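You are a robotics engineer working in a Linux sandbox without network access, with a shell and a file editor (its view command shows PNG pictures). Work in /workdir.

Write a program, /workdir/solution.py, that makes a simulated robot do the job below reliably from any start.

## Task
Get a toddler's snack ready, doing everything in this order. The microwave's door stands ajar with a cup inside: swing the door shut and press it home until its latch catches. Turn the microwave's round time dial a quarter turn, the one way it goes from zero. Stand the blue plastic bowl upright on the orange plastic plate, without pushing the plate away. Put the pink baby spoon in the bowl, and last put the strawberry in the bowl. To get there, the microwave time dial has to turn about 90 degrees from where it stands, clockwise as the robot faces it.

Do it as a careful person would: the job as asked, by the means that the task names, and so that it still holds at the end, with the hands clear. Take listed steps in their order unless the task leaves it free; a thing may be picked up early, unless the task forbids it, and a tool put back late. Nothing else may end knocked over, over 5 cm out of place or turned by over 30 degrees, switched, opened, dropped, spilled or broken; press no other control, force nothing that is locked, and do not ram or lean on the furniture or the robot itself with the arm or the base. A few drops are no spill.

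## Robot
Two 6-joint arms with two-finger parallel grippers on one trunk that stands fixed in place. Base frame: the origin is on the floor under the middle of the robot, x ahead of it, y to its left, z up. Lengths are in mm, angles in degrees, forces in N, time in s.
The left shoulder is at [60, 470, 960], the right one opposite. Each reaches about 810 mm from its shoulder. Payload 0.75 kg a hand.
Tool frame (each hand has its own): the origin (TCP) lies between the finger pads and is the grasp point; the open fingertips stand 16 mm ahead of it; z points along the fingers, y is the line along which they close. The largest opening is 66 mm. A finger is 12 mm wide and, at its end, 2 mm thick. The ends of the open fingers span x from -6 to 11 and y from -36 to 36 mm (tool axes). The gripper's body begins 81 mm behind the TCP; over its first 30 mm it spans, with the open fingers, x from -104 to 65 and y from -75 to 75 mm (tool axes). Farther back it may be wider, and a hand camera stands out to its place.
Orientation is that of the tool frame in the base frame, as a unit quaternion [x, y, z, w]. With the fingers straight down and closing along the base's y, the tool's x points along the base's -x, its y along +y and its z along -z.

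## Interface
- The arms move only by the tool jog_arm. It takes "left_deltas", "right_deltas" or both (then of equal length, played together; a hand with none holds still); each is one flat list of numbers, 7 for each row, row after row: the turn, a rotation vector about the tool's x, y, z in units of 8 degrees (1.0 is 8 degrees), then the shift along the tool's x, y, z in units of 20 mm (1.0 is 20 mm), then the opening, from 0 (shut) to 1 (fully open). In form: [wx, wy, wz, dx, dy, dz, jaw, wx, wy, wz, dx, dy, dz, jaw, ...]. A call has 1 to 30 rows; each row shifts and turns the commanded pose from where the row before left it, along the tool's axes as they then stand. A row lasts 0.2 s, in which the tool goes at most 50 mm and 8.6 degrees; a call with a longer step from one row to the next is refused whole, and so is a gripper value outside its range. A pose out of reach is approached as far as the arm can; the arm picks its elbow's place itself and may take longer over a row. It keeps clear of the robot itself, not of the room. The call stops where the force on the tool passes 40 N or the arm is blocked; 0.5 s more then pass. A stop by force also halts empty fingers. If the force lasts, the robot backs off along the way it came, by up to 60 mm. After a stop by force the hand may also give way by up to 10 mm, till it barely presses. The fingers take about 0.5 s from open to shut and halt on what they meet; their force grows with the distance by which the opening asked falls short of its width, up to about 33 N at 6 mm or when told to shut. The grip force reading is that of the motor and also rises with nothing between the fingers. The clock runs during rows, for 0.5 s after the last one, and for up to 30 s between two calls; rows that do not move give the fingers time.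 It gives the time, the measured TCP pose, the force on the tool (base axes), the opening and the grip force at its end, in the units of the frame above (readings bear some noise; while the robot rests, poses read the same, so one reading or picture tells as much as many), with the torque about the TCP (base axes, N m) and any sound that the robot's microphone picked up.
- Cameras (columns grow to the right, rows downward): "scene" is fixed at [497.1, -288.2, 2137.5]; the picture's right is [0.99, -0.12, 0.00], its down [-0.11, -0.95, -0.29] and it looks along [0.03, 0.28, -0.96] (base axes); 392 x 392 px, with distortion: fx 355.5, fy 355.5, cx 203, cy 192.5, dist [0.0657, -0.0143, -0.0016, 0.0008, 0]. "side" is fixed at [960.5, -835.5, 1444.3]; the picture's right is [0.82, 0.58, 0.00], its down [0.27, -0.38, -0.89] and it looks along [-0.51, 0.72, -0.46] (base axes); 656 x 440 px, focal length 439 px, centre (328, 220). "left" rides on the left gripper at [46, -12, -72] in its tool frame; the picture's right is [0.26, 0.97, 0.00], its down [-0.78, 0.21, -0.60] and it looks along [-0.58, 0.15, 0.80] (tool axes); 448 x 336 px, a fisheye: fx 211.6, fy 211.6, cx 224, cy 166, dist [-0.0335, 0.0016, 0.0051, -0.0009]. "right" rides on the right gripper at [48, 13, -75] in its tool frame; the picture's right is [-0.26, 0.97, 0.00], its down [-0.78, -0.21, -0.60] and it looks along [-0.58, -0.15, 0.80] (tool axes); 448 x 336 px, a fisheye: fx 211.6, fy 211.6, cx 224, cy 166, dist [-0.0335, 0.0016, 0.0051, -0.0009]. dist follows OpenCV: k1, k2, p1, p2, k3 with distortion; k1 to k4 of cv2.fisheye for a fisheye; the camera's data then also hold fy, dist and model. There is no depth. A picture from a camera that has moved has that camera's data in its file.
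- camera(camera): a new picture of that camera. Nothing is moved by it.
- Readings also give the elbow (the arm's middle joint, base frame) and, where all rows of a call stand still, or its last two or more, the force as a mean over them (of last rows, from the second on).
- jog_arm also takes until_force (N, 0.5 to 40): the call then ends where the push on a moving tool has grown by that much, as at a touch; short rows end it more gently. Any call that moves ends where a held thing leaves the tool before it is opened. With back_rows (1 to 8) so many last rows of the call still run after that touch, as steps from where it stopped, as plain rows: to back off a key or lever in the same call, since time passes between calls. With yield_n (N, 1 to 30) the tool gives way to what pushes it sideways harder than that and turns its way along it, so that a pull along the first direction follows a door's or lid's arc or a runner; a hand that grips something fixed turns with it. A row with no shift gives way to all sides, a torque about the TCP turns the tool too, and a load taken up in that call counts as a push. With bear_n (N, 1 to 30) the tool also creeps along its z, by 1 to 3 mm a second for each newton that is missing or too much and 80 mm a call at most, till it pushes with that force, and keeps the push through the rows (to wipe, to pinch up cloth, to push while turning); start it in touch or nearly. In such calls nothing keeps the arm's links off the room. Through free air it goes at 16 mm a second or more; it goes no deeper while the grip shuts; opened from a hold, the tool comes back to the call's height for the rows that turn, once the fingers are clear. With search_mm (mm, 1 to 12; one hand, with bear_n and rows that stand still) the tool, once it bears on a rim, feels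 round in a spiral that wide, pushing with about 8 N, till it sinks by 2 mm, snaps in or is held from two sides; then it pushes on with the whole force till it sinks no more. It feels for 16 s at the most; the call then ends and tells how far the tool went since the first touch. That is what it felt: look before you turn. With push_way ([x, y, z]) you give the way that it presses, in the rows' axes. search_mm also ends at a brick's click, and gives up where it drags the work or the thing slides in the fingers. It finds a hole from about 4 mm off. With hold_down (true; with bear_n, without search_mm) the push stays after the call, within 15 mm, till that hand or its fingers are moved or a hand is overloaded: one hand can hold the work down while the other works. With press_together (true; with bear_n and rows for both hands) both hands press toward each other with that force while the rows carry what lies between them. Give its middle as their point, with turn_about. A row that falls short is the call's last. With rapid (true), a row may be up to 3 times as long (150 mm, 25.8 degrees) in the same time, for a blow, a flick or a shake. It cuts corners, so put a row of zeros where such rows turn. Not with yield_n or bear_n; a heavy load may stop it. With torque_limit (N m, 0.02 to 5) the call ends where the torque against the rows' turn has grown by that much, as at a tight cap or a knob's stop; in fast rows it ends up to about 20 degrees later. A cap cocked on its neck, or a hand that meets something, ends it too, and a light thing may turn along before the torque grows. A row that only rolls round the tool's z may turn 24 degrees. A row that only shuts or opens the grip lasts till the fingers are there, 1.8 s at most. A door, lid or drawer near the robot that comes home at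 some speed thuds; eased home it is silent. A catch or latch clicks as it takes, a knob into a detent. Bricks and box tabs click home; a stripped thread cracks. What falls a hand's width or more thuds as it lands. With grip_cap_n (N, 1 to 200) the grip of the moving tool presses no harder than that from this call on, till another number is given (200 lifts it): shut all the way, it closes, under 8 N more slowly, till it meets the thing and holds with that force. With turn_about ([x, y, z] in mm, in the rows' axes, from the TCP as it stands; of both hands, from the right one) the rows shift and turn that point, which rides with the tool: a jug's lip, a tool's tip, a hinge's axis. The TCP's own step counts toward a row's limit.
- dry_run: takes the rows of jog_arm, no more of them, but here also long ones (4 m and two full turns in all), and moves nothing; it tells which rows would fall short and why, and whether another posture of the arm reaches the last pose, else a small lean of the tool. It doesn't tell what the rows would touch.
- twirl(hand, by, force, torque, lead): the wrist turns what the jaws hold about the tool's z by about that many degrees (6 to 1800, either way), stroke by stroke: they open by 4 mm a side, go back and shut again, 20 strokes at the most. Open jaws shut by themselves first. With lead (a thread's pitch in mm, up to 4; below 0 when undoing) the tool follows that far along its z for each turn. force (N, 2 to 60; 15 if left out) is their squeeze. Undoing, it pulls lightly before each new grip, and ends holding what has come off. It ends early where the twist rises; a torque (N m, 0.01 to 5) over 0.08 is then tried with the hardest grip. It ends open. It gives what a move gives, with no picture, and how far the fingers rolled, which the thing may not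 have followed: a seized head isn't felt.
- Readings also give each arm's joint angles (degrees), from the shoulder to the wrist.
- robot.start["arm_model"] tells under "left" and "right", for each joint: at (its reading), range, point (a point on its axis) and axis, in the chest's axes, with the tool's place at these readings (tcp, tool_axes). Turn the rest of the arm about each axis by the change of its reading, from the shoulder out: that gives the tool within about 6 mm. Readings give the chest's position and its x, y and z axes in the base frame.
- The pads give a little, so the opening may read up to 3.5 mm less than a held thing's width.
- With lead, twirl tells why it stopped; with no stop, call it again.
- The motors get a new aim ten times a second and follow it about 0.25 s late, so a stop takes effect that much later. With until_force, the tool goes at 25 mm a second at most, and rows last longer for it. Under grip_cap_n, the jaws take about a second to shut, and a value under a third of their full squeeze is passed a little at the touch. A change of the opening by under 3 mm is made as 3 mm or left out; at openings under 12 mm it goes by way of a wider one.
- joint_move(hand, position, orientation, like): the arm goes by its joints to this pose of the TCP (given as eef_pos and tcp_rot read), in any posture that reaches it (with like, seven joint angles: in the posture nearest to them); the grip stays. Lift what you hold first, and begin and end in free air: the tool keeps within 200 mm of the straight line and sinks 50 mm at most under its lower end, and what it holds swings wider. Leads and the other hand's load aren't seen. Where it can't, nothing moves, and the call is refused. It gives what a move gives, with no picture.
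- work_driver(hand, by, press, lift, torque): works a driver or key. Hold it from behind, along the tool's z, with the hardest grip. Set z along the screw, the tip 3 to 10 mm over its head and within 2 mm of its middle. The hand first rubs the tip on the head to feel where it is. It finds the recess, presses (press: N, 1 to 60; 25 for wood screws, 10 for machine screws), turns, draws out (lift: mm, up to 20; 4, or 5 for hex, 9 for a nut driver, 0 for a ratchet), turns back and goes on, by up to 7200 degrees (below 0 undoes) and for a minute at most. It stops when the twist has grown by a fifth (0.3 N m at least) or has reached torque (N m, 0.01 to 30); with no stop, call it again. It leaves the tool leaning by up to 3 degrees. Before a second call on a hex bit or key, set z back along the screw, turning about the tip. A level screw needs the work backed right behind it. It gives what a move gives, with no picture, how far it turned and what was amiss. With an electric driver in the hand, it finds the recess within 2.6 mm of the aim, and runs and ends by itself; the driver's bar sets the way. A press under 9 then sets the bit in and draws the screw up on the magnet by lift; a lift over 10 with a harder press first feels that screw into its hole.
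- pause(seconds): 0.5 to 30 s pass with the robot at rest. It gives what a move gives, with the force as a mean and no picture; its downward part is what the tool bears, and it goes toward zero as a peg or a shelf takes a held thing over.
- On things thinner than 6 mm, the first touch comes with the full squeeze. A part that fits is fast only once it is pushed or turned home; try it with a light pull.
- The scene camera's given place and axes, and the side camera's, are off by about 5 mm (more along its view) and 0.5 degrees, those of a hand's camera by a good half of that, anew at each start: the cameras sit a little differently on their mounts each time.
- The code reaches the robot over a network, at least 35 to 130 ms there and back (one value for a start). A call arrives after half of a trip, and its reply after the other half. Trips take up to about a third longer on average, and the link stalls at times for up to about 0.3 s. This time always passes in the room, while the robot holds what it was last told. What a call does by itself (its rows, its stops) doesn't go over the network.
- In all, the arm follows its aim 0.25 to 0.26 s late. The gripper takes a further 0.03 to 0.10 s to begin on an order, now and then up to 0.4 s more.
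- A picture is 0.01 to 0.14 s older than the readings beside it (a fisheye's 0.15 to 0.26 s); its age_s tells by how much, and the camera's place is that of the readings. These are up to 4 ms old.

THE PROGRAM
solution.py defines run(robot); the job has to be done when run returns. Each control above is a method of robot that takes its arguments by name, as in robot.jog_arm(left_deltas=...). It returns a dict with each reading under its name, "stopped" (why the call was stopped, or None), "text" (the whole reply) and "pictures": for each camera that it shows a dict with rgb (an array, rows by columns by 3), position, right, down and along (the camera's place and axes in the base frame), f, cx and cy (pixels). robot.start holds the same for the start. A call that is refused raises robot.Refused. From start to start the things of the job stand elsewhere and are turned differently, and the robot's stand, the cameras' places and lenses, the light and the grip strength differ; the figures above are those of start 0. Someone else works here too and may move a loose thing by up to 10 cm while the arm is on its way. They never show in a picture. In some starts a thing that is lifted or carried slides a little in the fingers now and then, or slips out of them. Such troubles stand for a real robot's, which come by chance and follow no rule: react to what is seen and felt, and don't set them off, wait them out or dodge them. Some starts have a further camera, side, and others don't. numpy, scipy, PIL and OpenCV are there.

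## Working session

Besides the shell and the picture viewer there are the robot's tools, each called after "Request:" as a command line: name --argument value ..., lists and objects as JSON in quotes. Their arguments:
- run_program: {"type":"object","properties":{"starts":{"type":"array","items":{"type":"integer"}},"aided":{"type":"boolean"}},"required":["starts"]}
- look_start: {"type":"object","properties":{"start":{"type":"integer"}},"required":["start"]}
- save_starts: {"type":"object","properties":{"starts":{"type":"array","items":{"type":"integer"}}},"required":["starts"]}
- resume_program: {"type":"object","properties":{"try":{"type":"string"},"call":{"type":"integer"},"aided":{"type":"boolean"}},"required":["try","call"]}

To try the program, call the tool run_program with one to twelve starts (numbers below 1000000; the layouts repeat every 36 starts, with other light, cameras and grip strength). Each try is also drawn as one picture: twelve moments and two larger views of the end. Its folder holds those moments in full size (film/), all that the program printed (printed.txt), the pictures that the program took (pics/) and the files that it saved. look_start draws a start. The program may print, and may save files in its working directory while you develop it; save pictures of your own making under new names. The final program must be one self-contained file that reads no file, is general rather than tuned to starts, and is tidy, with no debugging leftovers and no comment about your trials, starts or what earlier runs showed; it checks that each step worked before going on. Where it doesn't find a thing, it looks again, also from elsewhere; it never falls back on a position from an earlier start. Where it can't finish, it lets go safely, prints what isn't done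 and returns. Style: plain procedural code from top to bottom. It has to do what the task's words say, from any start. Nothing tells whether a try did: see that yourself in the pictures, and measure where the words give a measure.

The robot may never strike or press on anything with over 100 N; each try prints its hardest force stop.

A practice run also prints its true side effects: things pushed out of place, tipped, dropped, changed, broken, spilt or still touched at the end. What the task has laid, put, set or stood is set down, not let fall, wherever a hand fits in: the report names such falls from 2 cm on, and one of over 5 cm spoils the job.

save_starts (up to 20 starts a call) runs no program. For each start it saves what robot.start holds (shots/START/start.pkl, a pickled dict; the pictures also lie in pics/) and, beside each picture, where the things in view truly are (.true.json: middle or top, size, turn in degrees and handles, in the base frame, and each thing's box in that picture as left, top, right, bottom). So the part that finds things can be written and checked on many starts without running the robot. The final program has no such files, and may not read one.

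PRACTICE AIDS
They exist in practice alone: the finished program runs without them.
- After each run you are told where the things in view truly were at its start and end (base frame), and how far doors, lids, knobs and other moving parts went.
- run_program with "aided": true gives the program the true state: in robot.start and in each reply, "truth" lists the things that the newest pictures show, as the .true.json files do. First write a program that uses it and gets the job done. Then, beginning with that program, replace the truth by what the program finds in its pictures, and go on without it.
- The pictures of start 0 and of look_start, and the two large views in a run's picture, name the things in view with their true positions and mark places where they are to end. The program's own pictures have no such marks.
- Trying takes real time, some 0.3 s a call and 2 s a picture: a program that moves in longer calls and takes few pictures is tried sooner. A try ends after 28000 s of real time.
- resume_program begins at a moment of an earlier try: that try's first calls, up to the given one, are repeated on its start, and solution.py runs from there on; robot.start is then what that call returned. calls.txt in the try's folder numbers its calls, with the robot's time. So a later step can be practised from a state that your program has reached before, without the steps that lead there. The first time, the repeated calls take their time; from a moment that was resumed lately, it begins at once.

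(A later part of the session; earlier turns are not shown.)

```bash
cd /workdir; cat runs/008_start3/log.txt | cut -c1-230
```

```text
      . 1 find_microwave l [ 363.3  151.  1127.3] err [-1.7  1.  -7.7] F [-2.6, 12.9, -4.8] w 66.0 J [73, -3, 0, 105, -74, 70, 95] d 413
   panel 2 (array([ 703.4,  206.2, 1021.2]), array([ 0.6, -2.5,  0.8])) 1.1
      . 3 reach l [ 423.8  215.7 1088.4] err [ 0.5 -0.5 -2.8] F [5.2, -13.5, 0.1] w 66.0 J [58, -8, 0, 118, -82, 54, 102] d 361
   panel 4 (array([ 702.3,  206.8, 1020.1]), array([ 1.3, -2. ,  0.3])) 1.0
      . 5 shut_door l [ 414.6  391.1 1105.1] err [ 2.3  4.3 -0.1] F [12.0, -4.2, 2.2] w 0.0 J [4, -35, 0, 132, 40, 24, -43] d 298
      . 6 shut_door l [ 488.6  445.7 1094.4] err [ 0.6 -1.  -0.7] F [-9.5, -5.9, -2.9] w 0.0 J [-15, -15, 0, 119, 67, 43, -82] d 356
      . 7 shut_door l [ 532.3  406.  1094.2] err [-0.3  0.5 -1. ] F [-12.1, 2.7, -3.7] w 0.0 J [-2, -10, 0, 115, 58, 25, -66] d 375
      . 8 shut_door l [ 585.8  374.9 1093. ] err [ 1.2  0.4 -2.1] F [-12.8, 3.5, -1.8] w 0.0 J [8, -1, 0, 104, 21, 15, -23] d 416
      . 9 shut_door l [ 635.7  358.4 1097.6] err [3.5 1.1 2.4] F [-13.7, 5.1, -5.1] w 0.0 J [12, 8, 0, 93, -15, 16, 16] d 458
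      . 10 shut_door l [ 665.2  349.5 1096.2] err [ 3.3 -1.7  1.1] F [-15.1, 7.0, -3.6] w 0.0 J [14, 14, 0, 85, -25, 20, 28] d 486
      . 11 shut_door l [ 683.   349.1 1094.4] err [ 3.5  0.1 -0.8] F [-16.6, 7.1, -5.9] w 0.0 J [14, 18, 0, 79, -28, 22, 31] d 502
      . 12 press_door l [ 688.7  346.  1093.9] err [ 2.7 -1.7 -1.3] F [-16.2, 7.4, -4.3] w 0.0 J [16, 19, 0, 76, -36, 25, 40] d 510
      . 13 press_door l [ 693.2  345.2 1093.3] err [ 1.5 -2.5 -1.9] F [-23.8, 6.2, -5.3] w 0.0 J [16, 20, 0, 75, -35, 26, 39] d 514
   !! 14 jog_arm ['heard: click'] 
      . 14 press_door l [ 699.2  347.6 1092.7] err [ 3.  -0.1 -2.5] F [-16.4, 3.7, -2.6] w 0.0 J [15, 21, 0, 74, -33, 25, 37] d 517
   pressed False True [-3.  -0.1 -2.5] Tdoor=0.0
      . 15 shut_door l [ 656.8  349.6 1083.6] err [  4.5   1.8 -11.5] F [18.5, -5.5, 2.3] w 0.0 J [17, 14, 0, 87, -42, 23, 47] d 479
      . 16 shut_door l [ 570.7  305.7 1085.3] err [-1.6 -1.1  5.1] F [15.6, -7.4, 0.0] w 0.0 J [25, 0, 0, 109, -86, 19, 93] d 397
      . 17 reach l [ 608.   206.7 1034.7] err [-0.7 -0.1 10.1] F [-10.0, 10.9, 2.9] w 0.0 J [38, 21, 0, 98, -111, 41, 125] d 441
      . 18 reach l [ 608.9  205.2 1026.1] err [ 0.2 -1.5  1.5] F [-1.5, 1.3, 5.7] w 0.0 J [38, 22, 0, 98, -112, 40, 125] d 441
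   jaw 19 66 w 65.9 grip 0.1
   panel 20 (array([ 704.6,  210.1, 1023.4]), array([ 1.3, -2. , -0.8])) 1.0
   door -0.5 Tdoor=0.0
# shut_door [] True call 20 t 33.6
      . 21 reach l [ 610.7  209.6 1024.2] err [-0.3 -0.6 -3.7] F [5.1, -5.3, -3.8] w 65.9 J [38, 22, 0, 98, -111, 40, 124] d 441
      . 22 reach l [ 610.9  209.5 1024.6] err [-0.1 -0.6 -3.3] F [5.6, -6.2, -6.2] w 65.9 J [38, 22, 0, 98, -111, 40, 124] d 441
      . 23 reach l [ 611.4  210.5 1024.9] err [ 0.4  0.4 -3. ] F [6.9, -7.4, -7.1] w 65.9 J [37, 22, 0, 98, -111, 40, 125] d 441
      . 24 reach l [ 611.4  210.6 1027.4] err [ 0.4  0.5 -0.4] F [6.7, -6.7, -7.3] w 65.9 J [37, 22, 0, 98, -111, 40, 124] d 441
   panel 25 (array([ 704.5,  210.2, 1023.6]), array([ 1.3, -2.1, -0.6])) 1.0
   dial 0 Tdial=0.0
      . 26 reach l [ 651.5  209.8 1044.6] err [-0.4 -0.2 12.6] F [-14.4, 8.8, -0.6] w 25.9 J [34, 26, 0, 87, -103, 35, 116] d 479
      . 27 reach l [ 652.9  209.8 1034.7] err [ 1.  -0.2  2.7] F [0.6, -2.6, 5.4] w 25.9 J [34, 27, 0, 87, -103, 35, 116] d 479
      . 28 reach l [ 652.4  210.3 1032. ] err [ 0.5  0.3 -0. ] F [0.5, -1.4, 4.5] w 25.9 J [34, 27, 0, 87, -103, 35, 116] d 478
      . 29 reach l [ 673.   210.2 1026. ] err [-0.4  0.1 -1.4] F [-15.6, 8.5, 1.2] w 25.9 J [33, 30, 0, 82, -102, 34, 113] d 494
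      . 30 reach l [ 673.6  210.  1026.7] err [ 0.1 -0.2 -0.6] F [-5.1, 1.3, -2.1] w 25.9 J [33, 30, 0, 82, -101, 33, 112] d 495
      . 31 creep l [ 678.3  209.2 1028.6] err [ 1.2 -0.8  2.4] F [-14.9, 9.5, 1.2] w 25.9 J [33, 31, 0, 81, -102, 33, 114] d 498
      . 32 creep l [ 680.9  209.3 1026.7] err [ 0.3 -0.8  1.2] F [-15.1, 8.6, 1.3] w 25.9 J [32, 32, 0, 80, -101, 32, 112] d 501
      . 33 creep l [ 684.6  209.8 1027.9] err [ 0.6 -0.3  3. ] F [-15.9, 8.8, 0.8] w 25.9 J [32, 32, 0, 79, -100, 32, 111] d 503
      . 34 creep l [ 688.   209.  1026.3] err [ 0.4 -1.2  2.1] F [-16.0, 7.3, 1.6] w 25.9 J [32, 33, 0, 78, -101, 32, 112] d 506
      . 35 creep l [ 692.4  210.2 1025.2] err [ 1.3 -0.1  1.7] F [-17.5, 8.6, 0.6] w 25.9 J [32, 33, 0, 77, -101, 32, 112] d 509
   jaw 36 0 w 10.9 grip 13.8
      . 37 turn_dial l [ 692.7  210.  1025.5] err [ 1.7 -0.2  2. ] F [-5.6, 3.3, 5.7] w 12.6 J [32, 34, 0, 77, -100, 32, 21] d 510
   jaw 38 30 w 29.0 grip 0.1
      . 39 creep l [ 689.7  210.3 1018.5] err [ 1.9  1.5 -5.4] F [14.6, -8.4, -2.3] w 29.5 J [32, 34, 0, 78, -101, 32, 21] d 507
      . 40 creep l [ 685.8  212.6 1017.6] err [ 1.6  3.5 -7.1] F [18.0, -11.9, -4.6] w 29.6 J [32, 33, 0, 79, -100, 33, 22] d 503
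      . 41 creep l [ 680.4  209.3 1025.3] err [-0.3  0.1 -0.2] F [17.7, -11.4, -5.1] w 29.5 J [33, 32, 0, 80, -101, 33, 23] d 500
      . 42 creep l [ 677.2  209.3 1024.7] err [ 0.  -0.2 -1.6] F [18.0, -10.3, -4.3] w 29.5 J [33, 32, 0, 81, -101, 33, 24] d 497
      . 43 creep l [ 673.   209.1 1025.2] err [-0.7 -0.6 -1.9] F [12.1, -5.4, -6.2] w 29.5 J [33, 31, 0, 82, -101, 33, 24] d 495
      . 44 creep l [ 671.1  210.4 1029.2] err [1.  0.5 1.2] F [18.1, -10.8, -4.1] w 29.5 J [34, 30, 0, 82, -101, 34, 24] d 494
      . 45 creep l [ 665.9  209.3 1028.6] err [-0.7 -0.8 -0.2] F [18.7, -10.0, -3.6] w 29.5 J [34, 30, 0, 83, -102, 34, 24] d 490
      . 46 turn_dial l [ 632.1  209.7 1038.2] err [-0.2 -0.1  2. ] F [16.9, -12.1, -3.4] w 29.5 J [36, 24, 0, 91, -104, 36, 28] d 464
      . 47 reach l [ 609.5  211.7 1029.7] err [-1.5  1.5  1.6] F [14.8, -10.7, -5.4] w 29.5 J [38, 21, 0, 98, -111, 40, 124] d 440
   jaw 48 66 w 65.5 grip 0.1
   panel 49 (array([ 704.3,  210.2, 1023.5]), array([ 1.3, -2.2, -0.6])) 0.7
   dial 87 Tdial=89.9
# turn_dial [] True call 49 t 74.2
      . 50 reach l [ 269.5  474.1 1147.1] err [-5.5  4.1  2.1] F [4.1, -0.8, -6.3] w 65.5 J [-3, -25, 0, 94, 2, 110, -2] d 454
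      . 51 reach l [ 271.   469.7 1150.5] err [-4.  -0.3  5.5] F [-7.3, 1.6, -10.1] w 65.5 J [0, -24, 0, 93, 0, 110, 0] d 457
      . 52 reach l [ 274.1  470.3 1145.5] err [-0.9  0.3  0.5] F [-0.5, 2.7, 5.6] w 65.5 J [0, -23, 0, 94, 0, 110, 0] d 457
   locate 53 plate fixed  (array([571. ,  11.2, 904.5]), 171, array([0., 0., 0.])) Tplate=[558.0, 19.0, 926.0] yaw 89.0 tilt 0 z[915.0, 937.0] 0.1
   locate 54 bowl fixed  (array([ 558.1, -178.5,  903.7]), -160, array([0., 0., 0.])) Tbowl=[546.0, -168.0, 938.0] yaw 17.0 tilt 0 z[915.0, 961.0] 0.1
   locate 55 spoon fixed  (array([ 719.7, -407.3,  902.4]), 53, array([ 0., -0.,  0.])) Tspoon=[703.0, -392.0, 919.0] yaw -38.0 tilt 0 z[915.0, 923.0] 0.1
   locate 56 strawberry fixed  (array([552.6, 173.3, 902.1]), -171, array([0., 0., 0.])) Tstrawberry=[540.0, 180.0, 931.0] yaw -90.0 tilt 0 z[915.0, 948.0] 0.1
   locate 57 bowl fixed  (array([ 558.1, -178.5,  903.7]), -160, array([0., 0., 0.])) Tbowl=[546.0, -168.0, 938.0] yaw 17.0 tilt 0 z[915.0, 961.0] 0.1
  plan_pick bowl ('right', array([-51. ,   9. ,  27.5]), 'tilt 46 toward 67', array([ 518.4, -145.2,  931.2]), 'tilt 46 toward 37', 426) 0.1
      . 58 reach r [ 476.6 -179.3 1034.6] err [-1.5 -3.3 -4.8] F [-5.3, -4.2, -0.3] w 66.0 J [34, 1, 0, 103, 3, 31, -36] d 423
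      . 59 reach r [ 477.6 -176.2 1037.3] err [-0.5 -0.1 -2.1] F [-12.6, -8.3, -3.8] w 66.0 J [34, 1, 0, 102, 4, 31, -37] d 425
   locate 60 bowl hand  (array([ 547.9, -165.4,  909.7]), 29, array([0.9, 1.1, 0. ])) Tbowl=[546.0, -168.0, 938.0] yaw 17.0 tilt 0 z[915.0, 961.0] 0.1
      . 61 reach r [ 479.9 -153.1  997.4] err [0.5 1.1 0.9] F [2.6, -0.1, 6.6] w 66.0 J [38, 6, 0, 105, -4, 23, -29] d 415
   locate 62 bowl hand  (array([ 549.2, -164.9,  908.9]), 19, array([1.3, 1.7, 0. ])) Tbowl=[546.0, -168.0, 938.0] yaw 17.0 tilt 0 z[915.0, 961.0] 0.1
      . 63 reach r [ 487.6 -148.4  969.6] err [ 0.   0.  -0.9] F [3.2, 0.1, 6.4] w 66.0 J [38, 10, 0, 105, -6, 18, -27] d 412
   locate 64 bowl hand  (array([ 551.1, -164.4,  907.6]), 19, array([1.8, 2.4, 0. ])) Tbowl=[546.0, -168.0, 938.0] yaw 17.0 tilt 0 z[915.0, 961.0] 0.1
      . 65 reach r [ 492.9 -144.4  955.7] err [-0.5 -0.7 -2.7] F [-10.3, -9.5, 0.8] w 30.0 J [38, 12, 0, 105, -8, 17, -25] d 414
      . 66 reach r [ 494.3 -143.5  957.3] err [ 0.9  0.2 -1.1] F [-3.2, -3.5, -6.8] w 30.0 J [38, 12, 0, 105, -10, 16, -23] d 414
      . 67 creep r [ 496.9 -140.7  954. ] err [-0.2  0.8  0.4] F [-10.6, -9.8, 0.4] w 30.0 J [38, 13, 0, 105, -10, 16, -23] d 415
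      . 68 creep r [ 499.5 -137.6  950.9] err [-0.5  1.8  1. ] F [-13.0, -8.8, -1.4] w 30.0 J [38, 14, 0, 104, -10, 15, -23] d 418
      . 69 creep r [ 503.4 -136.9  946.3] err [0.6 0.4 0.1] F [-10.2, -8.4, 0.4] w 30.0 J [38, 15, 0, 103, -8, 15, -25] d 421
      . 70 creep r [ 506.7 -136.5  943.4] err [ 0.9 -1.3  0.9] F [-11.1, -10.7, -0.2] w 30.0 J [38, 15, 0, 103, -10, 15, -23] d 423
      . 71 creep r [ 509.2 -133.4  938.6] err [ 0.6 -0.2 -0.2] F [-10.9, -10.2, 1.8] w 30.0 J [38, 16, 0, 102, -10, 14, -23] d 424
      . 72 creep r [ 511.6 -130.7  934. ] err [ 0.1  0.5 -1.1] F [-10.3, -10.3, 1.4] w 30.0 J [38, 17, 0, 102, -11, 14, -22] d 426
   jaw 73 0 w 3.4 grip 34.0
      . 74 reach r [ 511.3 -129.9  958.3] err [-0.2 -1.1 -9.2] F [0.6, -0.1, -9.5] w 3.4 J [38, 16, 0, 99, -8, 19, -25] d 438
      . 75 reach r [ 510.4 -127.4  966.9] err [-1.1  1.4 -0.6] F [1.8, 2.6, -7.9] w 3.4 J [38, 15, 0, 98, -5, 20, -27] d 439
   locate 76 bowl hand held (array([ 550. , -162.8,  940.4]), -30, array([3. , 3.6, 0. ])) Tbowl=[543.0, -164.0, 971.0] yaw 18.0 tilt 3 z[944.0, 999.0] 0.1
   held bowl 3.4 (array([-51.4,   9.1,  28.4]), array([0.7, 4.6, 2.2])) Tbowl=[543.0, -164.0, 971.0] yaw 18.0 tilt 3 z[944.0, 999.0]
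# pick ['bowl'] True call 76 t 104.1
  plan_place bowl 0.2 [523.7  33.2 939.9] tilt 46 toward 59 thing [571.   11.2 911.5] [  0.   0. -15.] goal 553
      . 77 carry r [515.6 -88.7 980.2] err [ 1.8 -1.5  8.6] F [-14.8, -11.1, -2.6] w 3.4 J [40, 19, 0, 89, 1, 25, -34] d 471
      . 78 carry r [518.1 -46.3 976.8] err [1.1 0.7 2.4] F [-15.6, -12.9, -2.8] w 3.4 J [42, 25, 0, 80, 8, 30, -41] d 501
      . 79 carry r [522.5  -6.4 978. ] err [2.2 0.5 2. ] F [-16.9, -15.2, -4.4] w 3.4 J [43, 32, 0, 68, 12, 36, -44] d 534
      . 80 carry r [526.1  34.5 979.4] err [2.5 1.3 1.4] F [-20.3, -18.5, -5.7] w 3.4 J [44, 40, 0, 54, 15, 43, -47] d 565
      . 81 reach r [523.2  35.9 977. ] err [-0.5  2.6 -0.9] F [14.9, 14.4, 3.8] w 3.4 J [44, 40, 0, 54, 16, 42, -47] d 564
   locate 82 bowl hand held (array([570.3,  14.7, 953.7]), -15, array([-1.1, -3.1,  0. ])) Tbowl=[565.0, 11.0, 976.0] yaw 35.0 tilt 4 z[948.0, 1005.0] 0.1
   held bowl 3.4 (array([-51.1,   9. ,  23. ]), array([-0.3, -3.2, -0.4])) Tbowl=[565.0, 11.0, 976.0] yaw 35.0 tilt 4 z[948.0, 1005.0]
   locate 83 plate hand  (array([558.7,  21.1, 908.1]), 171, array([1.1, 1.1, 0. ])) Tplate=[558.0, 19.0, 926.0] yaw 89.0 tilt 0 z[915.0, 937.0] 0.1
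      . 84 carry r [522.2  36.9 976.7] err [ 1.9 -0.8 -1.4] F [2.1, 0.9, -3.3] w 3.4 J [44, 40, 0, 54, 16, 42, -47] d 564
      . 85 carry r [517.3  40.5 975.6] err [ 0.   1.  -3.7] F [17.8, 15.2, 1.7] w 3.4 J [45, 40, 0, 54, 14, 42, -46] d 564
      . 86 carry r [514.   41.5 971.4] err [-0.4  0.1 -9. ] F [16.3, 14.7, -0.8] w 3.4 J [46, 40, 0, 54, 12, 42, -44] d 563
      . 87 carry r [511.   42.5 983. ] err [-0.4 -0.7  1.5] F [22.3, 22.0, 2.2] w 3.4 J [46, 39, 0, 55, 12, 42, -44] d 562
      . 88 reach r [511.3  42.1 982.9] err [-0.1 -1.1  1.3] F [-4.8, -5.6, -4.3] w 3.4 J [46, 39, 0, 55, 12, 42, -43] d 562
   locate 89 bowl hand held (array([557. ,  20.3, 957.7]), -15, array([-0.2,  0.5,  0. ])) Tbowl=[553.0, 16.0, 984.0] yaw 34.0 tilt 2 z[958.0, 1010.0] 0.1
   held bowl 3.4 (array([-50.7,   8.9,  23.6]), array([-0.3,  0.5, -0. ])) Tbowl=[553.0, 16.0, 984.0] yaw 34.0 tilt 2 z[958.0, 1010.0]
   locate 90 plate hand  (array([558.7,  24. , 906.9]), 143, array([1.8, 1.7, 0. ])) Tplate=[558.0, 19.0, 926.0] yaw 89.0 tilt 0 z[915.0, 937.0] 0.1
      . 91 put r [511.   45.6 971. ] err [-0.4 -0.4 12.7] F [3.3, 3.4, 6.7] w 3.4 J [47, 39, 0, 57, 11, 39, -44] d 558
      . 92 creep r [511.4  46.8 965.8] err [ 0.3  1.1 -0.3] F [-16.3, -18.3, -4.1] w 3.4 J [47, 40, 0, 56, 10, 40, -44] d 561
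      . 93 creep r [511.1  46.5 962.1] err [-0.1  0.7  0.9] F [13.0, 14.2, 4.1] w 3.4 J [47, 40, 0, 56, 10, 40, -43] d 559
      . 94 creep r [510.3  47.9 956. ] err [-1.   2.  -0.2] F [3.5, 3.7, 6.6] w 3.4 J [47, 40, 0, 57, 12, 38, -45] d 557
      . 95 creep r [511.4  45.5 950.1] err [ 0.1 -0.4 -1.2] F [3.8, 3.2, 6.2] w 3.4 J [47, 41, 0, 58, 11, 38, -44] d 557
      . 96 creep r [511.9  45.4 945.9] err [ 0.4 -0.7 -0.4] F [4.0, 3.1, 6.9] w 3.4 J [47, 41, 0, 58, 11, 37, -44] d 555
      . 97 touch_down r [512.1  45.5 941.7] err [ 0.2  0.1 -1.2] F [5.3, 6.9, 6.0] w 3.4 J [47, 41, 0, 59, 11, 36, -44] d 554
      . 98 touch_down r [512.3  45.5 941.3] err [0.4 0.1 2.6] F [6.5, 7.0, 9.8] w 3.4 J [47, 41, 0, 59, 12, 36, -45] d 553
      . 99 touch_down r [512.7  45.9 941.3] err [0.9 0.5 2.9] F [8.0, 8.2, 10.2] w 3.4 J [47, 41, 0, 59, 12, 35, -45] d 553
   before release 99 Tbowl=[555.0, 21.0, 944.0] yaw 36.0 tilt 1 z[921.0, 968.0] Tplate=[558.0, 19.0, 926.0] yaw 89.0 tilt 0 z[915.0, 937.0]
   jaw 100 26 w 26.0 grip 0.0
      . 101 creep r [509.3  41.1 930.8] err [ -1.3  -2.5 -15.1] F [18.4, 18.9, 1.8] w 26.0 J [47, 41, 0, 60, 11, 36, -44] d 550
      . 102 let_go r [491.4  16.5 993.2] err [-1.5 -0.2 -8.6] F [17.2, 18.2, 0.9] w 26.0 J [46, 31, 0, 66, 12, 39, -45] d 537
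   after release 102 Tbowl=[551.0, 20.0, 944.0] yaw 37.0 tilt 0 z[921.0, 967.0] Tplate=[555.0, 19.0, 926.0] yaw 91.0 tilt 0 z[915.0, 937.0]
      . 103 travel r [ 489.7   15.  1026.2] err [-1.8 -1.5 -5.9] F [-1.6, -1.4, -8.8] w 26.0 J [46, 30, 0, 60, 11, 46, -43] d 551
      . 104 reach r [ 273.  -477.4 1144.3] err [-2.  -7.4 -0.7] F [1.6, 1.0, -8.9] w 66.0 J [-4, -24, 0, 94, 2, 110, -3] d 455
      . 105 reach r [ 274.  -470.3 1146.6] err [-1.  -0.3  1.6] F [-8.3, -0.7, -12.0] w 66.0 J [0, -23, 0, 93, 0, 110, 0] d 457
   locate 106 bowl fixed  (array([563. ,  11.7, 907.8]), 0, array([-0., -0.,  0.])) Tbowl=[551.0, 20.0, 944.0] yaw 37.0 tilt 0 z[921.0, 967.0] 0.1
   locate 106 plate fixed  (array([568.1,  10.9, 902.8]), -92, array([0., 0., 0.])) Tplate=[555.0, 19.0, 926.0] yaw 91.0 tilt 0 z[915.0, 937.0] 0.1
# is_done ['bowl'] True call 106 t 139.3
# serve ['bowl'] True call 106 t 139.3
   locate 107 spoon fixed  (array([ 719.7, -407.3,  902.4]), 53, array([ 0., -0.,  0.])) Tspoon=[703.0, -392.0, 919.0] yaw -38.0 tilt 0 z[915.0, 923.0] 0.1
  plan_pick spoon ('right', array([-50. ,   0. ,   3.9]), 'tilt 48 toward 0', array([ 689.6, -447.2,  906.3]), 'tilt 48 toward 53', 552) 0.2
      . 108 reach r [ 658.1 -488.6 1012.5] err [-0.2  0.1 -0.6] F [-23.4, 7.4, -4.4] w 66.0 J [-16, 36, 0, 55, 46, 74, -76] d 562
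   locate 109 spoon hand  (array([ 702.7, -391.1,  915.1]), 53, array([ 0.6, -0.2,  0. ])) Tspoon=[703.0, -392.0, 919.0] yaw -38.0 tilt 0 z[915.0, 923.0] 0.1
< truncated lines 130-134 >
...] w 66.0 J [-12, 35, 0, 69, 50, 62, -84] d 530
   locate 115 spoon hand  (array([ 705.6, -385.5,  910. ]), 53, array([-0.1,  1.2,  0. ])) Tspoon=[703.0, -392.0, 919.0] yaw -38.0 tilt 0 z[915.0, 923.0] 0.1
      . 116 reach r [ 661.  -445.5  934.7] err [-1.2 -2.1 -2.3] F [-20.5, 2.5, 0.7] w 32.0 J [-11, 37, 0, 68, 50, 61, -84] d 532
      . 117 reach r [ 662.4 -442.9  934.4] err [ 0.1  0.5 -2.7] F [-7.5, 0.8, -6.3] w 32.0 J [-11, 37, 0, 68, 50, 61, -84] d 532
      . 118 reach r [ 663.2 -441.8  936.6] err [ 1.   1.6 -0.4] F [-5.1, 1.4, -5.6] w 32.0 J [-11, 37, 0, 68, 50, 61, -84] d 533
      . 119 reach r [ 663.2 -442.3  936.7] err [ 1.   1.1 -0.3] F [20.5, -3.5, -0.5] w 32.0 J [-11, 37, 0, 68, 50, 61, -84] d 533
      . 120 creep r [ 665.3 -442.1  937.3] err [-0.4 -3.1  4.2] F [-17.4, 2.4, 0.6] w 32.0 J [-11, 37, 0, 68, 50, 61, -84] d 534
      . 121 creep r [ 669.  -436.1  929.5] err [ 0.8 -0.5 -0.1] F [-19.9, 3.1, 0.3] w 32.0 J [-10, 38, 0, 67, 50, 60, -84] d 535
      . 122 creep r [ 671.9 -432.1  927.3] err [1.2 0.2 1.2] F [-21.9, 4.1, -1.5] w 32.0 J [-10, 39, 0, 67, 51, 59, -84] d 535
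      . 123 creep r [ 673.8 -429.1  921.9] err [ 0.7 -0.2 -0.6] F [-22.3, 3.6, -0.3] w 32.0 J [-9, 40, 0, 66, 51, 59, -84] d 538
      . 124 creep r [ 675.4 -425.5  918.2] err [-0.2  0.1 -0.8] F [-22.0, 1.6, -0.2] w 32.0 J [-9, 41, 0, 66, 50, 59, -84] d 539
      . 125 touch_down r [ 676.9 -425.8  918.1] err [ 1.5 -0.3  2.9] F [5.6, -3.9, 8.9] w 31.6 J [-9, 41, 0, 66, 50, 58, -84] d 539
      . 126 touch_down r [ 677.2 -425.6  918.2] err [ 1.8 -0.1  3.1] F [6.6, -3.7, 9.8] w 31.9 J [-9, 41, 0, 66, 51, 58, -84] d 538
   jaw 127 0 w 10.1 grip 31.0
   held spoon 10.1 (array([-50. ,   0. ,   3.9]), array([0., 0., 0.])) Tspoon=[705.0, -393.0, 919.0] yaw -37.0 tilt 0 z[915.0, 923.0]
      . 128 reach r [ 675.8 -425.   931.7] err [ -1.9   2.2 -18.4] F [-1.1, -0.5, -8.7] w 10.1 J [-9, 40, 0, 63, 48, 61, -80] d 545
      . 129 reach r [ 677.5 -425.1  950.5] err [-0.2  2.   0.4] F [-1.7, 1.4, -9.0] w 10.1 J [-9, 39, 0, 62, 48, 62, -80] d 547
   held spoon 10.1 (array([-50. ,   0. ,   3.9]), array([0., 0., 0.])) Tspoon=[704.0, -391.0, 951.0] yaw -37.0 tilt 0 z[947.0, 956.0]
# pick ['spoon'] True call 129 t 166.0
  plan_place spoon 0.3 [506.5 -44.8 968.8] tilt 30 toward 45 thing [539.3 -12.1 949.6] [-7.1 17.1 44.6] goal 549
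      . 130 carry r [ 636.9 -332.3  972.9] err [ 2.1 -2.3  4.1] F [23.4, 0.0, 0.1] w 10.1 J [3, 28, 0, 74, 40, 53, -67] d 516
      . 131 carry r [ 590.8 -234.1  983.2] err [-1.3  0.8 -3.9] F [10.2, 2.8, -4.0] w 10.1 J [17, 23, 0, 78, 27, 48, -45] d 505
      . 132 carry r [ 550.1 -140.9 1012.9] err [ 0.8 -1.   7.5] F [-17.6, -11.3, -6.0] w 10.1 J [31, 23, 0, 71, 11, 52, -21] d 526
      . 133 carry r [ 506.4  -45.  1023.3] err [-0.1 -0.2 -0.4] F [-19.6, -19.7, -9.9] w 10.1 J [43, 34, 0, 50, 1, 67, -2] d 572
      . 134 reach r [ 506.6  -42.9 1023.5] err [ 0.1  2.  -0.3] F [15.9, 14.6, 7.0] w 10.1 J [43, 34, 0, 50, 1, 67, -2] d 572
   held spoon 10.1 (array([-50. ,   0. ,   3.9]), array([0., 0., 0.])) Tspoon=[536.0, -13.0, 1011.0] yaw -45.0 tilt 18 z[985.0, 1037.0]
   locate 135 bowl hand  (array([557.4,  35.9, 909.7]), 101, array([2.5, 2.5, 0. ])) Tbowl=[551.0, 20.0, 944.0] yaw 37.0 tilt 0 z[921.0, 967.0] 0.1
      . 136 carry r [ 507.   -37.5 1023.9] err [ 1.8 -0.2 -0.1] F [-20.0, -20.3, -10.4] w 10.1 J [44, 35, 0, 48, 0, 68, -1] d 575
      . 137 carry r [ 504.8  -30.1 1024.9] err [1.  1.7 0.3] F [-0.3, -1.2, 2.8] w 10.1 J [45, 36, 0, 46, -2, 69, 0] d 579
      . 138 carry r [ 504.3  -25.2 1022.7] err [ 1.9  1.  -2.4] F [-19.8, -22.8, -10.4] w 10.1 J [46, 37, 0, 45, -3, 69, 1] d 580
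      . 139 carry r [ 500.9  -20.4 1023. ] err [-0.   0.2 -2.6] F [-19.5, -22.7, -10.4] w 10.1 J [47, 38, 0, 42, -4, 71, 1] d 584
      . 140 reach r [ 500.5  -20.2 1023.7] err [-0.5  0.4 -1.9] F [7.5, 7.6, 2.4] w 10.1 J [47, 38, 0, 42, -5, 71, 1] d 584
   held spoon 10.1 (array([-50. ,   0. ,   3.9]), array([0., 0., 0.])) Tspoon=[530.0, 9.0, 1011.0] yaw -45.0 tilt 19 z[984.0, 1038.0]
   locate 141 bowl hand  (array([559.3,  31.3, 912.1]), 125, array([2.7, 1.5, 0. ])) Tbowl=[551.0, 20.0, 944.0] yaw 37.0 tilt 0 z[921.0, 967.0] 0.1
      . 142 carry r [ 500.7  -19.5 1024.7] err [-0.4  2.  -0.2] F [-4.3, -3.8, -6.8] w 10.1 J [47, 38, 0, 42, -4, 71, 1] d 585
      . 143 carry r [ 501.5  -22.2 1029.8] err [-0.1  0.5  3.9] F [1.2, 1.5, -2.2] w 10.1 J [47, 38, 0, 40, -4, 72, 1] d 586
      . 144 carry r [ 503.3  -23.1 1030.1] err [1.1 0.9 3.1] F [3.7, 4.7, 1.1] w 10.1 J [46, 38, 0, 40, -4, 72, 1] d 586
      . 145 carry r [ 502.2  -26.4 1025.4] err [-0.6 -1.2 -2.7] F [-10.3, -10.1, -9.9] w 10.1 J [46, 38, 0, 41, -3, 72, 0] d 585
      . 146 reach r [ 502.6  -25.9 1026.7] err [-0.2 -0.6 -1.3] F [-12.5, -12.4, -4.7] w 10.1 J [46, 38, 0, 41, -3, 72, 0] d 586
   held spoon 10.1 (array([-50. ,   0. ,   3.9]), array([0., 0., 0.])) Tspoon=[532.0, 4.0, 1013.0] yaw -45.0 tilt 19 z[986.0, 1041.0]
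   locate 147 bowl hand  (array([559.7,  31. , 913.2]), 119, array([2.7, 0.8, 0. ])) Tbowl=[551.0, 20.0, 944.0] yaw 37.0 tilt 0 z[921.0, 967.0] 0.1
      . 148 put r [503.4 -25.  985.1] err [ 0.2  0.5 -5. ] F [17.8, 19.6, 5.7] w 10.1 J [46, 38, 0, 49, -3, 66, 1] d 574
      . 149 creep r [502.8 -24.8 973.7] err [-0.5  0.5 -5.9] F [19.7, 21.8, 4.0] w 10.1 J [46, 37, 0, 52, -3, 62, 1] d 568
      . 150 creep r [502.5 -26.3 973.6] err [-0.7 -0.7 -0.5] F [18.3, 19.1, 4.0] w 10.1 J [46, 37, 0, 53, -3, 62, 1] d 566
   before release 150 Tspoon=[532.0, 3.0, 960.0] yaw -45.0 tilt 20 z[932.0, 988.0] Tbowl=[550.0, 19.0, 944.0] yaw 38.0 tilt 0 z[921.0, 968.0]
   jaw 151 24 w 23.8 grip 0.0
      . 152 creep r [500.9 -28.4 976.1] err [ 0.1 -0.3 -3. ] F [21.0, 22.4, 3.6] w 23.8 J [46, 36, 0, 54, -3, 62, 1] d 565
      . 153 creep r [498.8 -31.1 982.9] err [-0.3 -1.5 -1.2] F [9.7, 10.5, -1.4] w 23.8 J [46, 36, 0, 54, -3, 63, 1] d 564
      . 154 creep r [497.8 -31.8 989.8] err [ 0.5 -0.8  0.7] F [3.2, 1.9, -7.1] w 23.8 J [46, 35, 0, 54, -3, 63, 1] d 565
      . 155 creep r [495.6 -32.8 995.4] err [-0.  -0.2  1.1] F [1.2, 1.5, -8.9] w 23.8 J [46, 34, 0, 53, -3, 64, 1] d 565
      . 156 creep r [ 493.6  -33.8 1001.2] err [-0.3  0.3  1.9] F [2.7, 2.5, -7.1] w 23.8 J [46, 34, 0, 53, -3, 64, 1] d 565
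      . 157 let_go r [ 485.   -43.2 1045.3] err [ 0.6 -1.   2.2] F [-0.5, -1.8, -9.2] w 23.8 J [46, 31, 0, 49, -3, 71, 1] d 574
   after release 157 Tspoon=[529.0, -2.0, 958.0] yaw -46.0 tilt 28 z[922.0, 995.0] Tbowl=[550.0, 19.0, 944.0] yaw 38.0 tilt 0 z[921.0, 967.0]
      . 158 reach r [ 273.8 -476.5 1144.7] err [-1.2 -6.5 -0.3] F [6.8, 1.0, 2.0] w 65.7 J [-4, -24, 0, 94, 3, 109, -4] d 454
      . 159 reach r [ 272.5 -470.9 1144.9] err [-2.5 -0.9 -0.1] F [-8.0, -1.1, -11.4] w 65.7 J [0, -24, 0, 94, 0, 110, 0] d 455
   locate 160 bowl fixed  (array([562.2,  11. , 908.2]), -47, array([-0., -0.,  0.])) Tbowl=[550.0, 19.0, 944.0] yaw 38.0 tilt 0 z[921.0, 967.0] 0.1
   locate 160 plate fixed  (array([568.5,  10.9, 902.3]), -53, array([0., 0., 0.])) Tplate=[555.0, 19.0, 926.0] yaw 91.0 tilt 0 z[915.0, 937.0] 0.1
# inside_bowl ['spoon'] True call 160 t 203.8
# is_done ['spoon'] True call 160 t 203.8
# serve ['spoon'] True call 160 t 203.8
   locate 161 strawberry fixed  (array([552.6, 173.3, 902.1]), -171, array([0., 0., 0.])) Tstrawberry=[540.0, 180.0, 931.0] yaw -90.0 tilt 0 z[915.0, 948.0] 0.1
  plan_pick strawberry ('left', array([3.4, 0. , 7.5]), 'tilt 35 toward 0', array([555.6, 171.6, 909.6]), 'tilt 35 toward -30', 476) 0.2
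      . 162 reach l [ 520.8  194.4 1028.8] err [-0.   2.7  1.9] F [-12.9, 9.1, -3.4] w 65.5 J [31, 12, 0, 84, -2, 49, 2] d 486
   locate 163 strawberry hand  (array([538.4, 176.7, 915.4]), -171, array([1.1, 1.5, 0. ])) Tstrawberry=[540.0, 180.0, 931.0] yaw -90.0 tilt 0 z[915.0, 948.0] 0.1
      . 164 reach l [518.5 187.4 993.6] err [ 1.9 -1.9  4.7] F [1.1, -0.7, 7.1] w 65.5 J [32, 13, 0, 90, -2, 42, 3] d 467
      . 165 reach l [515.8 188.2 985.8] err [-0.7 -1.1 -3. ] F [-0.2, -0.7, 3.2] w 65.5 J [32, 13, 0, 92, -2, 40, 3] d 463
      . 166 reach l [514.8 188.8 986.2] err [-1.7 -0.5 -2.6] F [-13.1, 8.1, -4.9] w 65.5 J [32, 13, 0, 91, -1, 41, 3] d 463
      . 167 reach l [517.3 189.6 990.2] err [0.7 0.2 1.4] F [-11.3, 7.5, -3.3] w 65.5 J [32, 13, 0, 91, -2, 42, 3] d 466
   locate 168 strawberry hand  (array([541.3, 180.7, 915.5]), -171, array([2.1, 0.8, 0. ])) Tstrawberry=[540.0, 180.0, 931.0] yaw -90.0 tilt 0 z[915.0, 948.0] 0.1
      . 169 reach l [526.6 189.6 962.8] err [ 1.3 -0.3  0.7] F [0.5, -1.3, 6.0] w 65.5 J [31, 16, 0, 92, -2, 38, 2] d 462
   locate 170 strawberry hand  (array([541.8, 180.6, 916. ]), -171, array([2., 1., 0.])) Tstrawberry=[540.0, 180.0, 931.0] yaw -90.0 tilt 0 z[915.0, 948.0] 0.1
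      . 171 reach l [529.2 188.  949.1] err [-0.6  0.6 -2. ] F [-0.1, -0.8, 6.3] w 54.3 J [31, 17, 0, 92, -2, 36, 2] d 460
      . 172 reach l [529.4 188.2 948.6] err [-0.5  0.7 -2.5] F [-1.3, 0.1, -4.7] w 51.4 J [31, 17, 0, 93, -1, 36, 2] d 459
      . 173 reach l [530.4 188.  950.1] err [ 0.5  0.6 -0.9] F [-4.3, 2.5, -6.7] w 51.4 J [31, 17, 0, 92, -1, 36, 2] d 460
      . 174 creep l [532.7 186.8 945.5] err [-0.1  0.3 -0.2] F [-12.3, 8.6, -0.6] w 51.4 J [31, 18, 0, 92, -1, 35, 2] d 461
      . 175 creep l [534.9 185.5 940.4] err [-0.3  0.6 -0.9] F [-12.1, 9.4, 0.8] w 51.4 J [31, 19, 0, 92, -1, 35, 2] d 463
      . 176 creep l [538.3 182.9 937.9] err [ 0.7 -0.6  1.2] F [-11.9, 7.1, 0.5] w 51.4 J [31, 19, 0, 92, -1, 34, 2] d 463
      . 177 creep l [541.2 181.8 932.4] err [ 1.2 -0.2  0.1] F [-13.5, 9.4, -1.3] w 51.4 J [31, 20, 0, 91, -2, 33, 2] d 465
      . 178 creep l [540.6 179.3 927.6] err [-1.8 -1.  -0.3] F [-10.7, 5.8, 1.8] w 51.4 J [31, 21, 0, 91, 0, 33, 1] d 465
      . 179 creep l [545.1 178.1 923.7] err [ 0.3 -0.7  0.2] F [-13.9, 8.3, -0.8] w 51.4 J [31, 22, 0, 90, -1, 33, 2] d 468
   jaw 180 0 w 27.6 grip 3.9
   held strawberry 27.6 (array([3.4, 0. , 7.5]), array([0., 0., 0.])) Tstrawberry=[540.0, 181.0, 932.0] yaw -89.0 tilt 0 z[915.0, 948.0]
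      . 181 reach l [547.6 178.4 947.3] err [ 0.5 -0.7 -8.3] F [1.4, -1.0, -9.1] w 27.7 J [31, 21, 0, 86, -2, 38, 3] d 480
      . 182 reach l [547.  177.6 955.5] err [-0.  -1.5 -0.1] F [16.5, -10.6, -2.0] w 27.7 J [31, 20, 0, 86, -1, 38, 2] d 480
   held strawberry 27.7 (array([3.4, 0. , 7.5]), array([0., 0., 0.])) Tstrawberry=[541.0, 180.0, 964.0] yaw -89.0 tilt 0 z[947.0, 980.0]
# pick ['strawberry'] True call 182 t 229.4
  plan_place strawberry 9.7 [585.2   4.8 944.3] tilt 47 toward -15 thing [583.4   5.3 936.2] [ -1.6 -11.9 -14.9] goal 583
      . 183 carry l [557.8 136.5 977.6] err [1.2 2.1 9.9] F [-8.7, 7.8, 0.1] w 27.7 J [36, 24, 0, 78, -11, 40, 16] d 506
      . 184 carry l [566.7  90.5 980.6] err [ 0.6 -0.7  0.7] F [-16.5, 14.4, -3.7] w 27.7 J [41, 31, 0, 67, -18, 45, 27] d 535
      . 185 carry l [576.8  47.1 991.3] err [ 1.2 -1.  -0.8] F [-8.1, 9.0, -1.3] w 27.7 J [45, 39, 0, 53, -25, 51, 36] d 566
      . 186 carry l [ 582.5    7.8 1003.4] err [-2.7  3.  -0.9] F [-19.2, 24.4, -6.0] w 27.7 J [48, 49, 0, 33, -28, 59, 39] d 594
      . 187 reach l [ 582.5    8.9 1000. ] err [-2.7  4.  -4.2] F [16.2, -18.5, 5.4] w 27.7 J [49, 50, 0, 32, -28, 60, 39] d 595
      . 188 reach l [581.    9.1 995.5] err [-4.2  4.2 -8.7] F [-3.9, 3.2, -7.0] w 27.7 J [49, 50, 0, 33, -28, 60, 40] d 594
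      . 189 reach l [581.    7.9 999. ] err [-4.2  3.1 -5.2] F [15.0, -17.1, -0.7] w 27.7 J [49, 49, 0, 34, -28, 59, 40] d 594
      . 190 reach l [ 580.5    7.3 1004.2] err [-4.6  2.5 -0.1] F [6.3, -9.3, -5.5] w 27.7 J [49, 48, 0, 34, -28, 59, 40] d 594
   held strawberry 27.7 (array([3.4, 0. , 7.5]), array([0., 0., 0.])) Tstrawberry=[571.0, 10.0, 1013.0] yaw -74.0 tilt 14 z[992.0, 1034.0]
   locate 191 bowl hand  (array([549.8,  18.4, 919.8]), 100, array([ 1.4, -1.1,  0. ])) Tbowl=[550.0, 19.0, 944.0] yaw 38.0 tilt 0 z[921.0, 967.0] 0.1
      . 192 carry l [ 579.1    9.5 1008.2] err [0.5 0.9 1.1] F [24.5, -26.5, 2.8] w 27.7 J [49, 48, 0, 34, -28, 59, 40] d 593
      . 193 carry l [ 576.3   10.3 1008.9] err [-0.4  0.5 -1.1] F [24.1, -28.2, 5.3] w 27.7 J [49, 47, 0, 36, -27, 59, 40] d 592
      . 194 carry l [ 574.2   10.3 1012.9] err [-0.5 -0.7 -0. ] F [23.1, -25.9, 5.2] w 27.7 J [49, 46, 0, 36, -27, 59, 40] d 591
      . 195 carry l [ 572.2   12.3 1014.6] err [-0.7  0.2 -1.2] F [23.1, -28.2, 5.2] w 27.7 J [48, 45, 0, 37, -26, 59, 40] d 590
      . 196 reach l [ 572.6   12.  1015.5] err [-0.3 -0.2 -0.3] F [1.7, -2.2, -1.4] w 27.7 J [48, 45, 0, 37, -26, 59, 40] d 590
   held strawberry 27.7 (array([3.4, 0. , 7.5]), array([0., 0., 0.])) Tstrawberry=[564.0, 14.0, 1024.0] yaw -74.0 tilt 13 z[1004.0, 1045.0]
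   locate 197 bowl hand  (array([552. ,  18.6, 918.8]), 103, array([ 1.5, -1.9,  0. ])) Tbowl=[550.0, 19.0, 944.0] yaw 38.0 tilt 0 z[921.0, 967.0] 0.1
      . 198 put l [574.3  12.5 966.7] err [-0.7  0.1 -4.2] F [14.1, -15.7, 4.1] w 27.7 J [48, 46, 0, 46, -28, 52, 43] d 579
      . 199 creep l [574.7  13.5 960.9] err [0.1 1.1 0.1] F [19.4, -21.2, 0.0] w 27.7 J [48, 46, 0, 47, -29, 51, 45] d 577
      . 200 creep l [575.2  12.6 956.3] err [0.2 0.2 1.5] F [20.8, -24.0, 0.8] w 27.7 J [48, 46, 0, 48, -29, 50, 46] d 575
   before release 200 Tstrawberry=[567.0, 14.0, 966.0] yaw -74.0 tilt 12 z[945.0, 986.0] Tbowl=[550.0, 19.0, 944.0] yaw 38.0 tilt 0 z[921.0, 967.0]
   jaw 201 42 w 42.4 grip 0.0
      . 202 creep l [574.   15.7 959.6] err [ 2.1  0.7 -0.7] F [21.3, -24.7, 0.6] w 42.4 J [48, 44, 0, 50, -30, 49, 47] d 572
      . 203 creep l [568.8  15.3 965.2] err [ 0.2 -0.7  0.7] F [21.4, -21.1, -1.4] w 42.4 J [48, 43, 0, 51, -30, 49, 47] d 570
      . 204 creep l [565.2  17.3 969.7] err [-0.1  0.3  1. ] F [19.8, -22.4, -0.2] w 42.4 J [49, 42, 0, 51, -30, 50, 47] d 569
      . 205 creep l [561.9  18.7 972.1] err [-0.1  0.8 -0.6] F [16.5, -19.4, -0.7] w 42.4 J [49, 41, 0, 53, -30, 49, 47] d 567
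      . 206 creep l [559.1  18.7 976.6] err [ 0.4 -0.3 -0.4] F [15.8, -16.8, -1.1] w 42.4 J [49, 40, 0, 53, -30, 49, 47] d 566
      . 207 let_go l [ 540.    24.  1018.5] err [-0.9 -0.3  2.5] F [19.2, -21.1, 1.2] w 42.4 J [50, 35, 0, 54, -29, 53, 46] d 563
   after release 207 Tstrawberry=[574.0, 21.0, 942.0] yaw -73.0 tilt 46 z[916.0, 968.0] Tbowl=[550.0, 19.0, 944.0] yaw 38.0 tilt 0 z[921.0, 967.0]
      . 208 reach l [ 270.8  478.6 1144.3] err [-4.2  8.6 -0.7] F [5.0, -1.0, -4.3] w 66.0 J [-5, -24, 0, 94, 3, 109, -4] d 453
      . 209 reach l [ 271.7  470.  1149.6] err [-3.3  0.   4.6] F [-7.9, 1.4, -11.3] w 66.0 J [0, -24, 0, 93, 0, 110, 0] d 458
   locate 210 bowl fixed  (array([562.7,  10.4, 908. ]), -63, array([-0., -0.,  0.])) Tbowl=[550.0, 19.0, 944.0] yaw 38.0 tilt 0 z[921.0, 967.0] 0.1
   locate 210 plate fixed  (array([568.3,  11. , 902.3]), -53, array([0., 0., 0.])) Tplate=[555.0, 19.0, 926.0] yaw 91.0 tilt 0 z[915.0, 937.0] 0.1
# inside_bowl ['strawberry'] True call 210 t 263.0
# is_done ['strawberry'] True call 210 t 263.0
# serve ['strawberry'] True call 210 t 263.0
```

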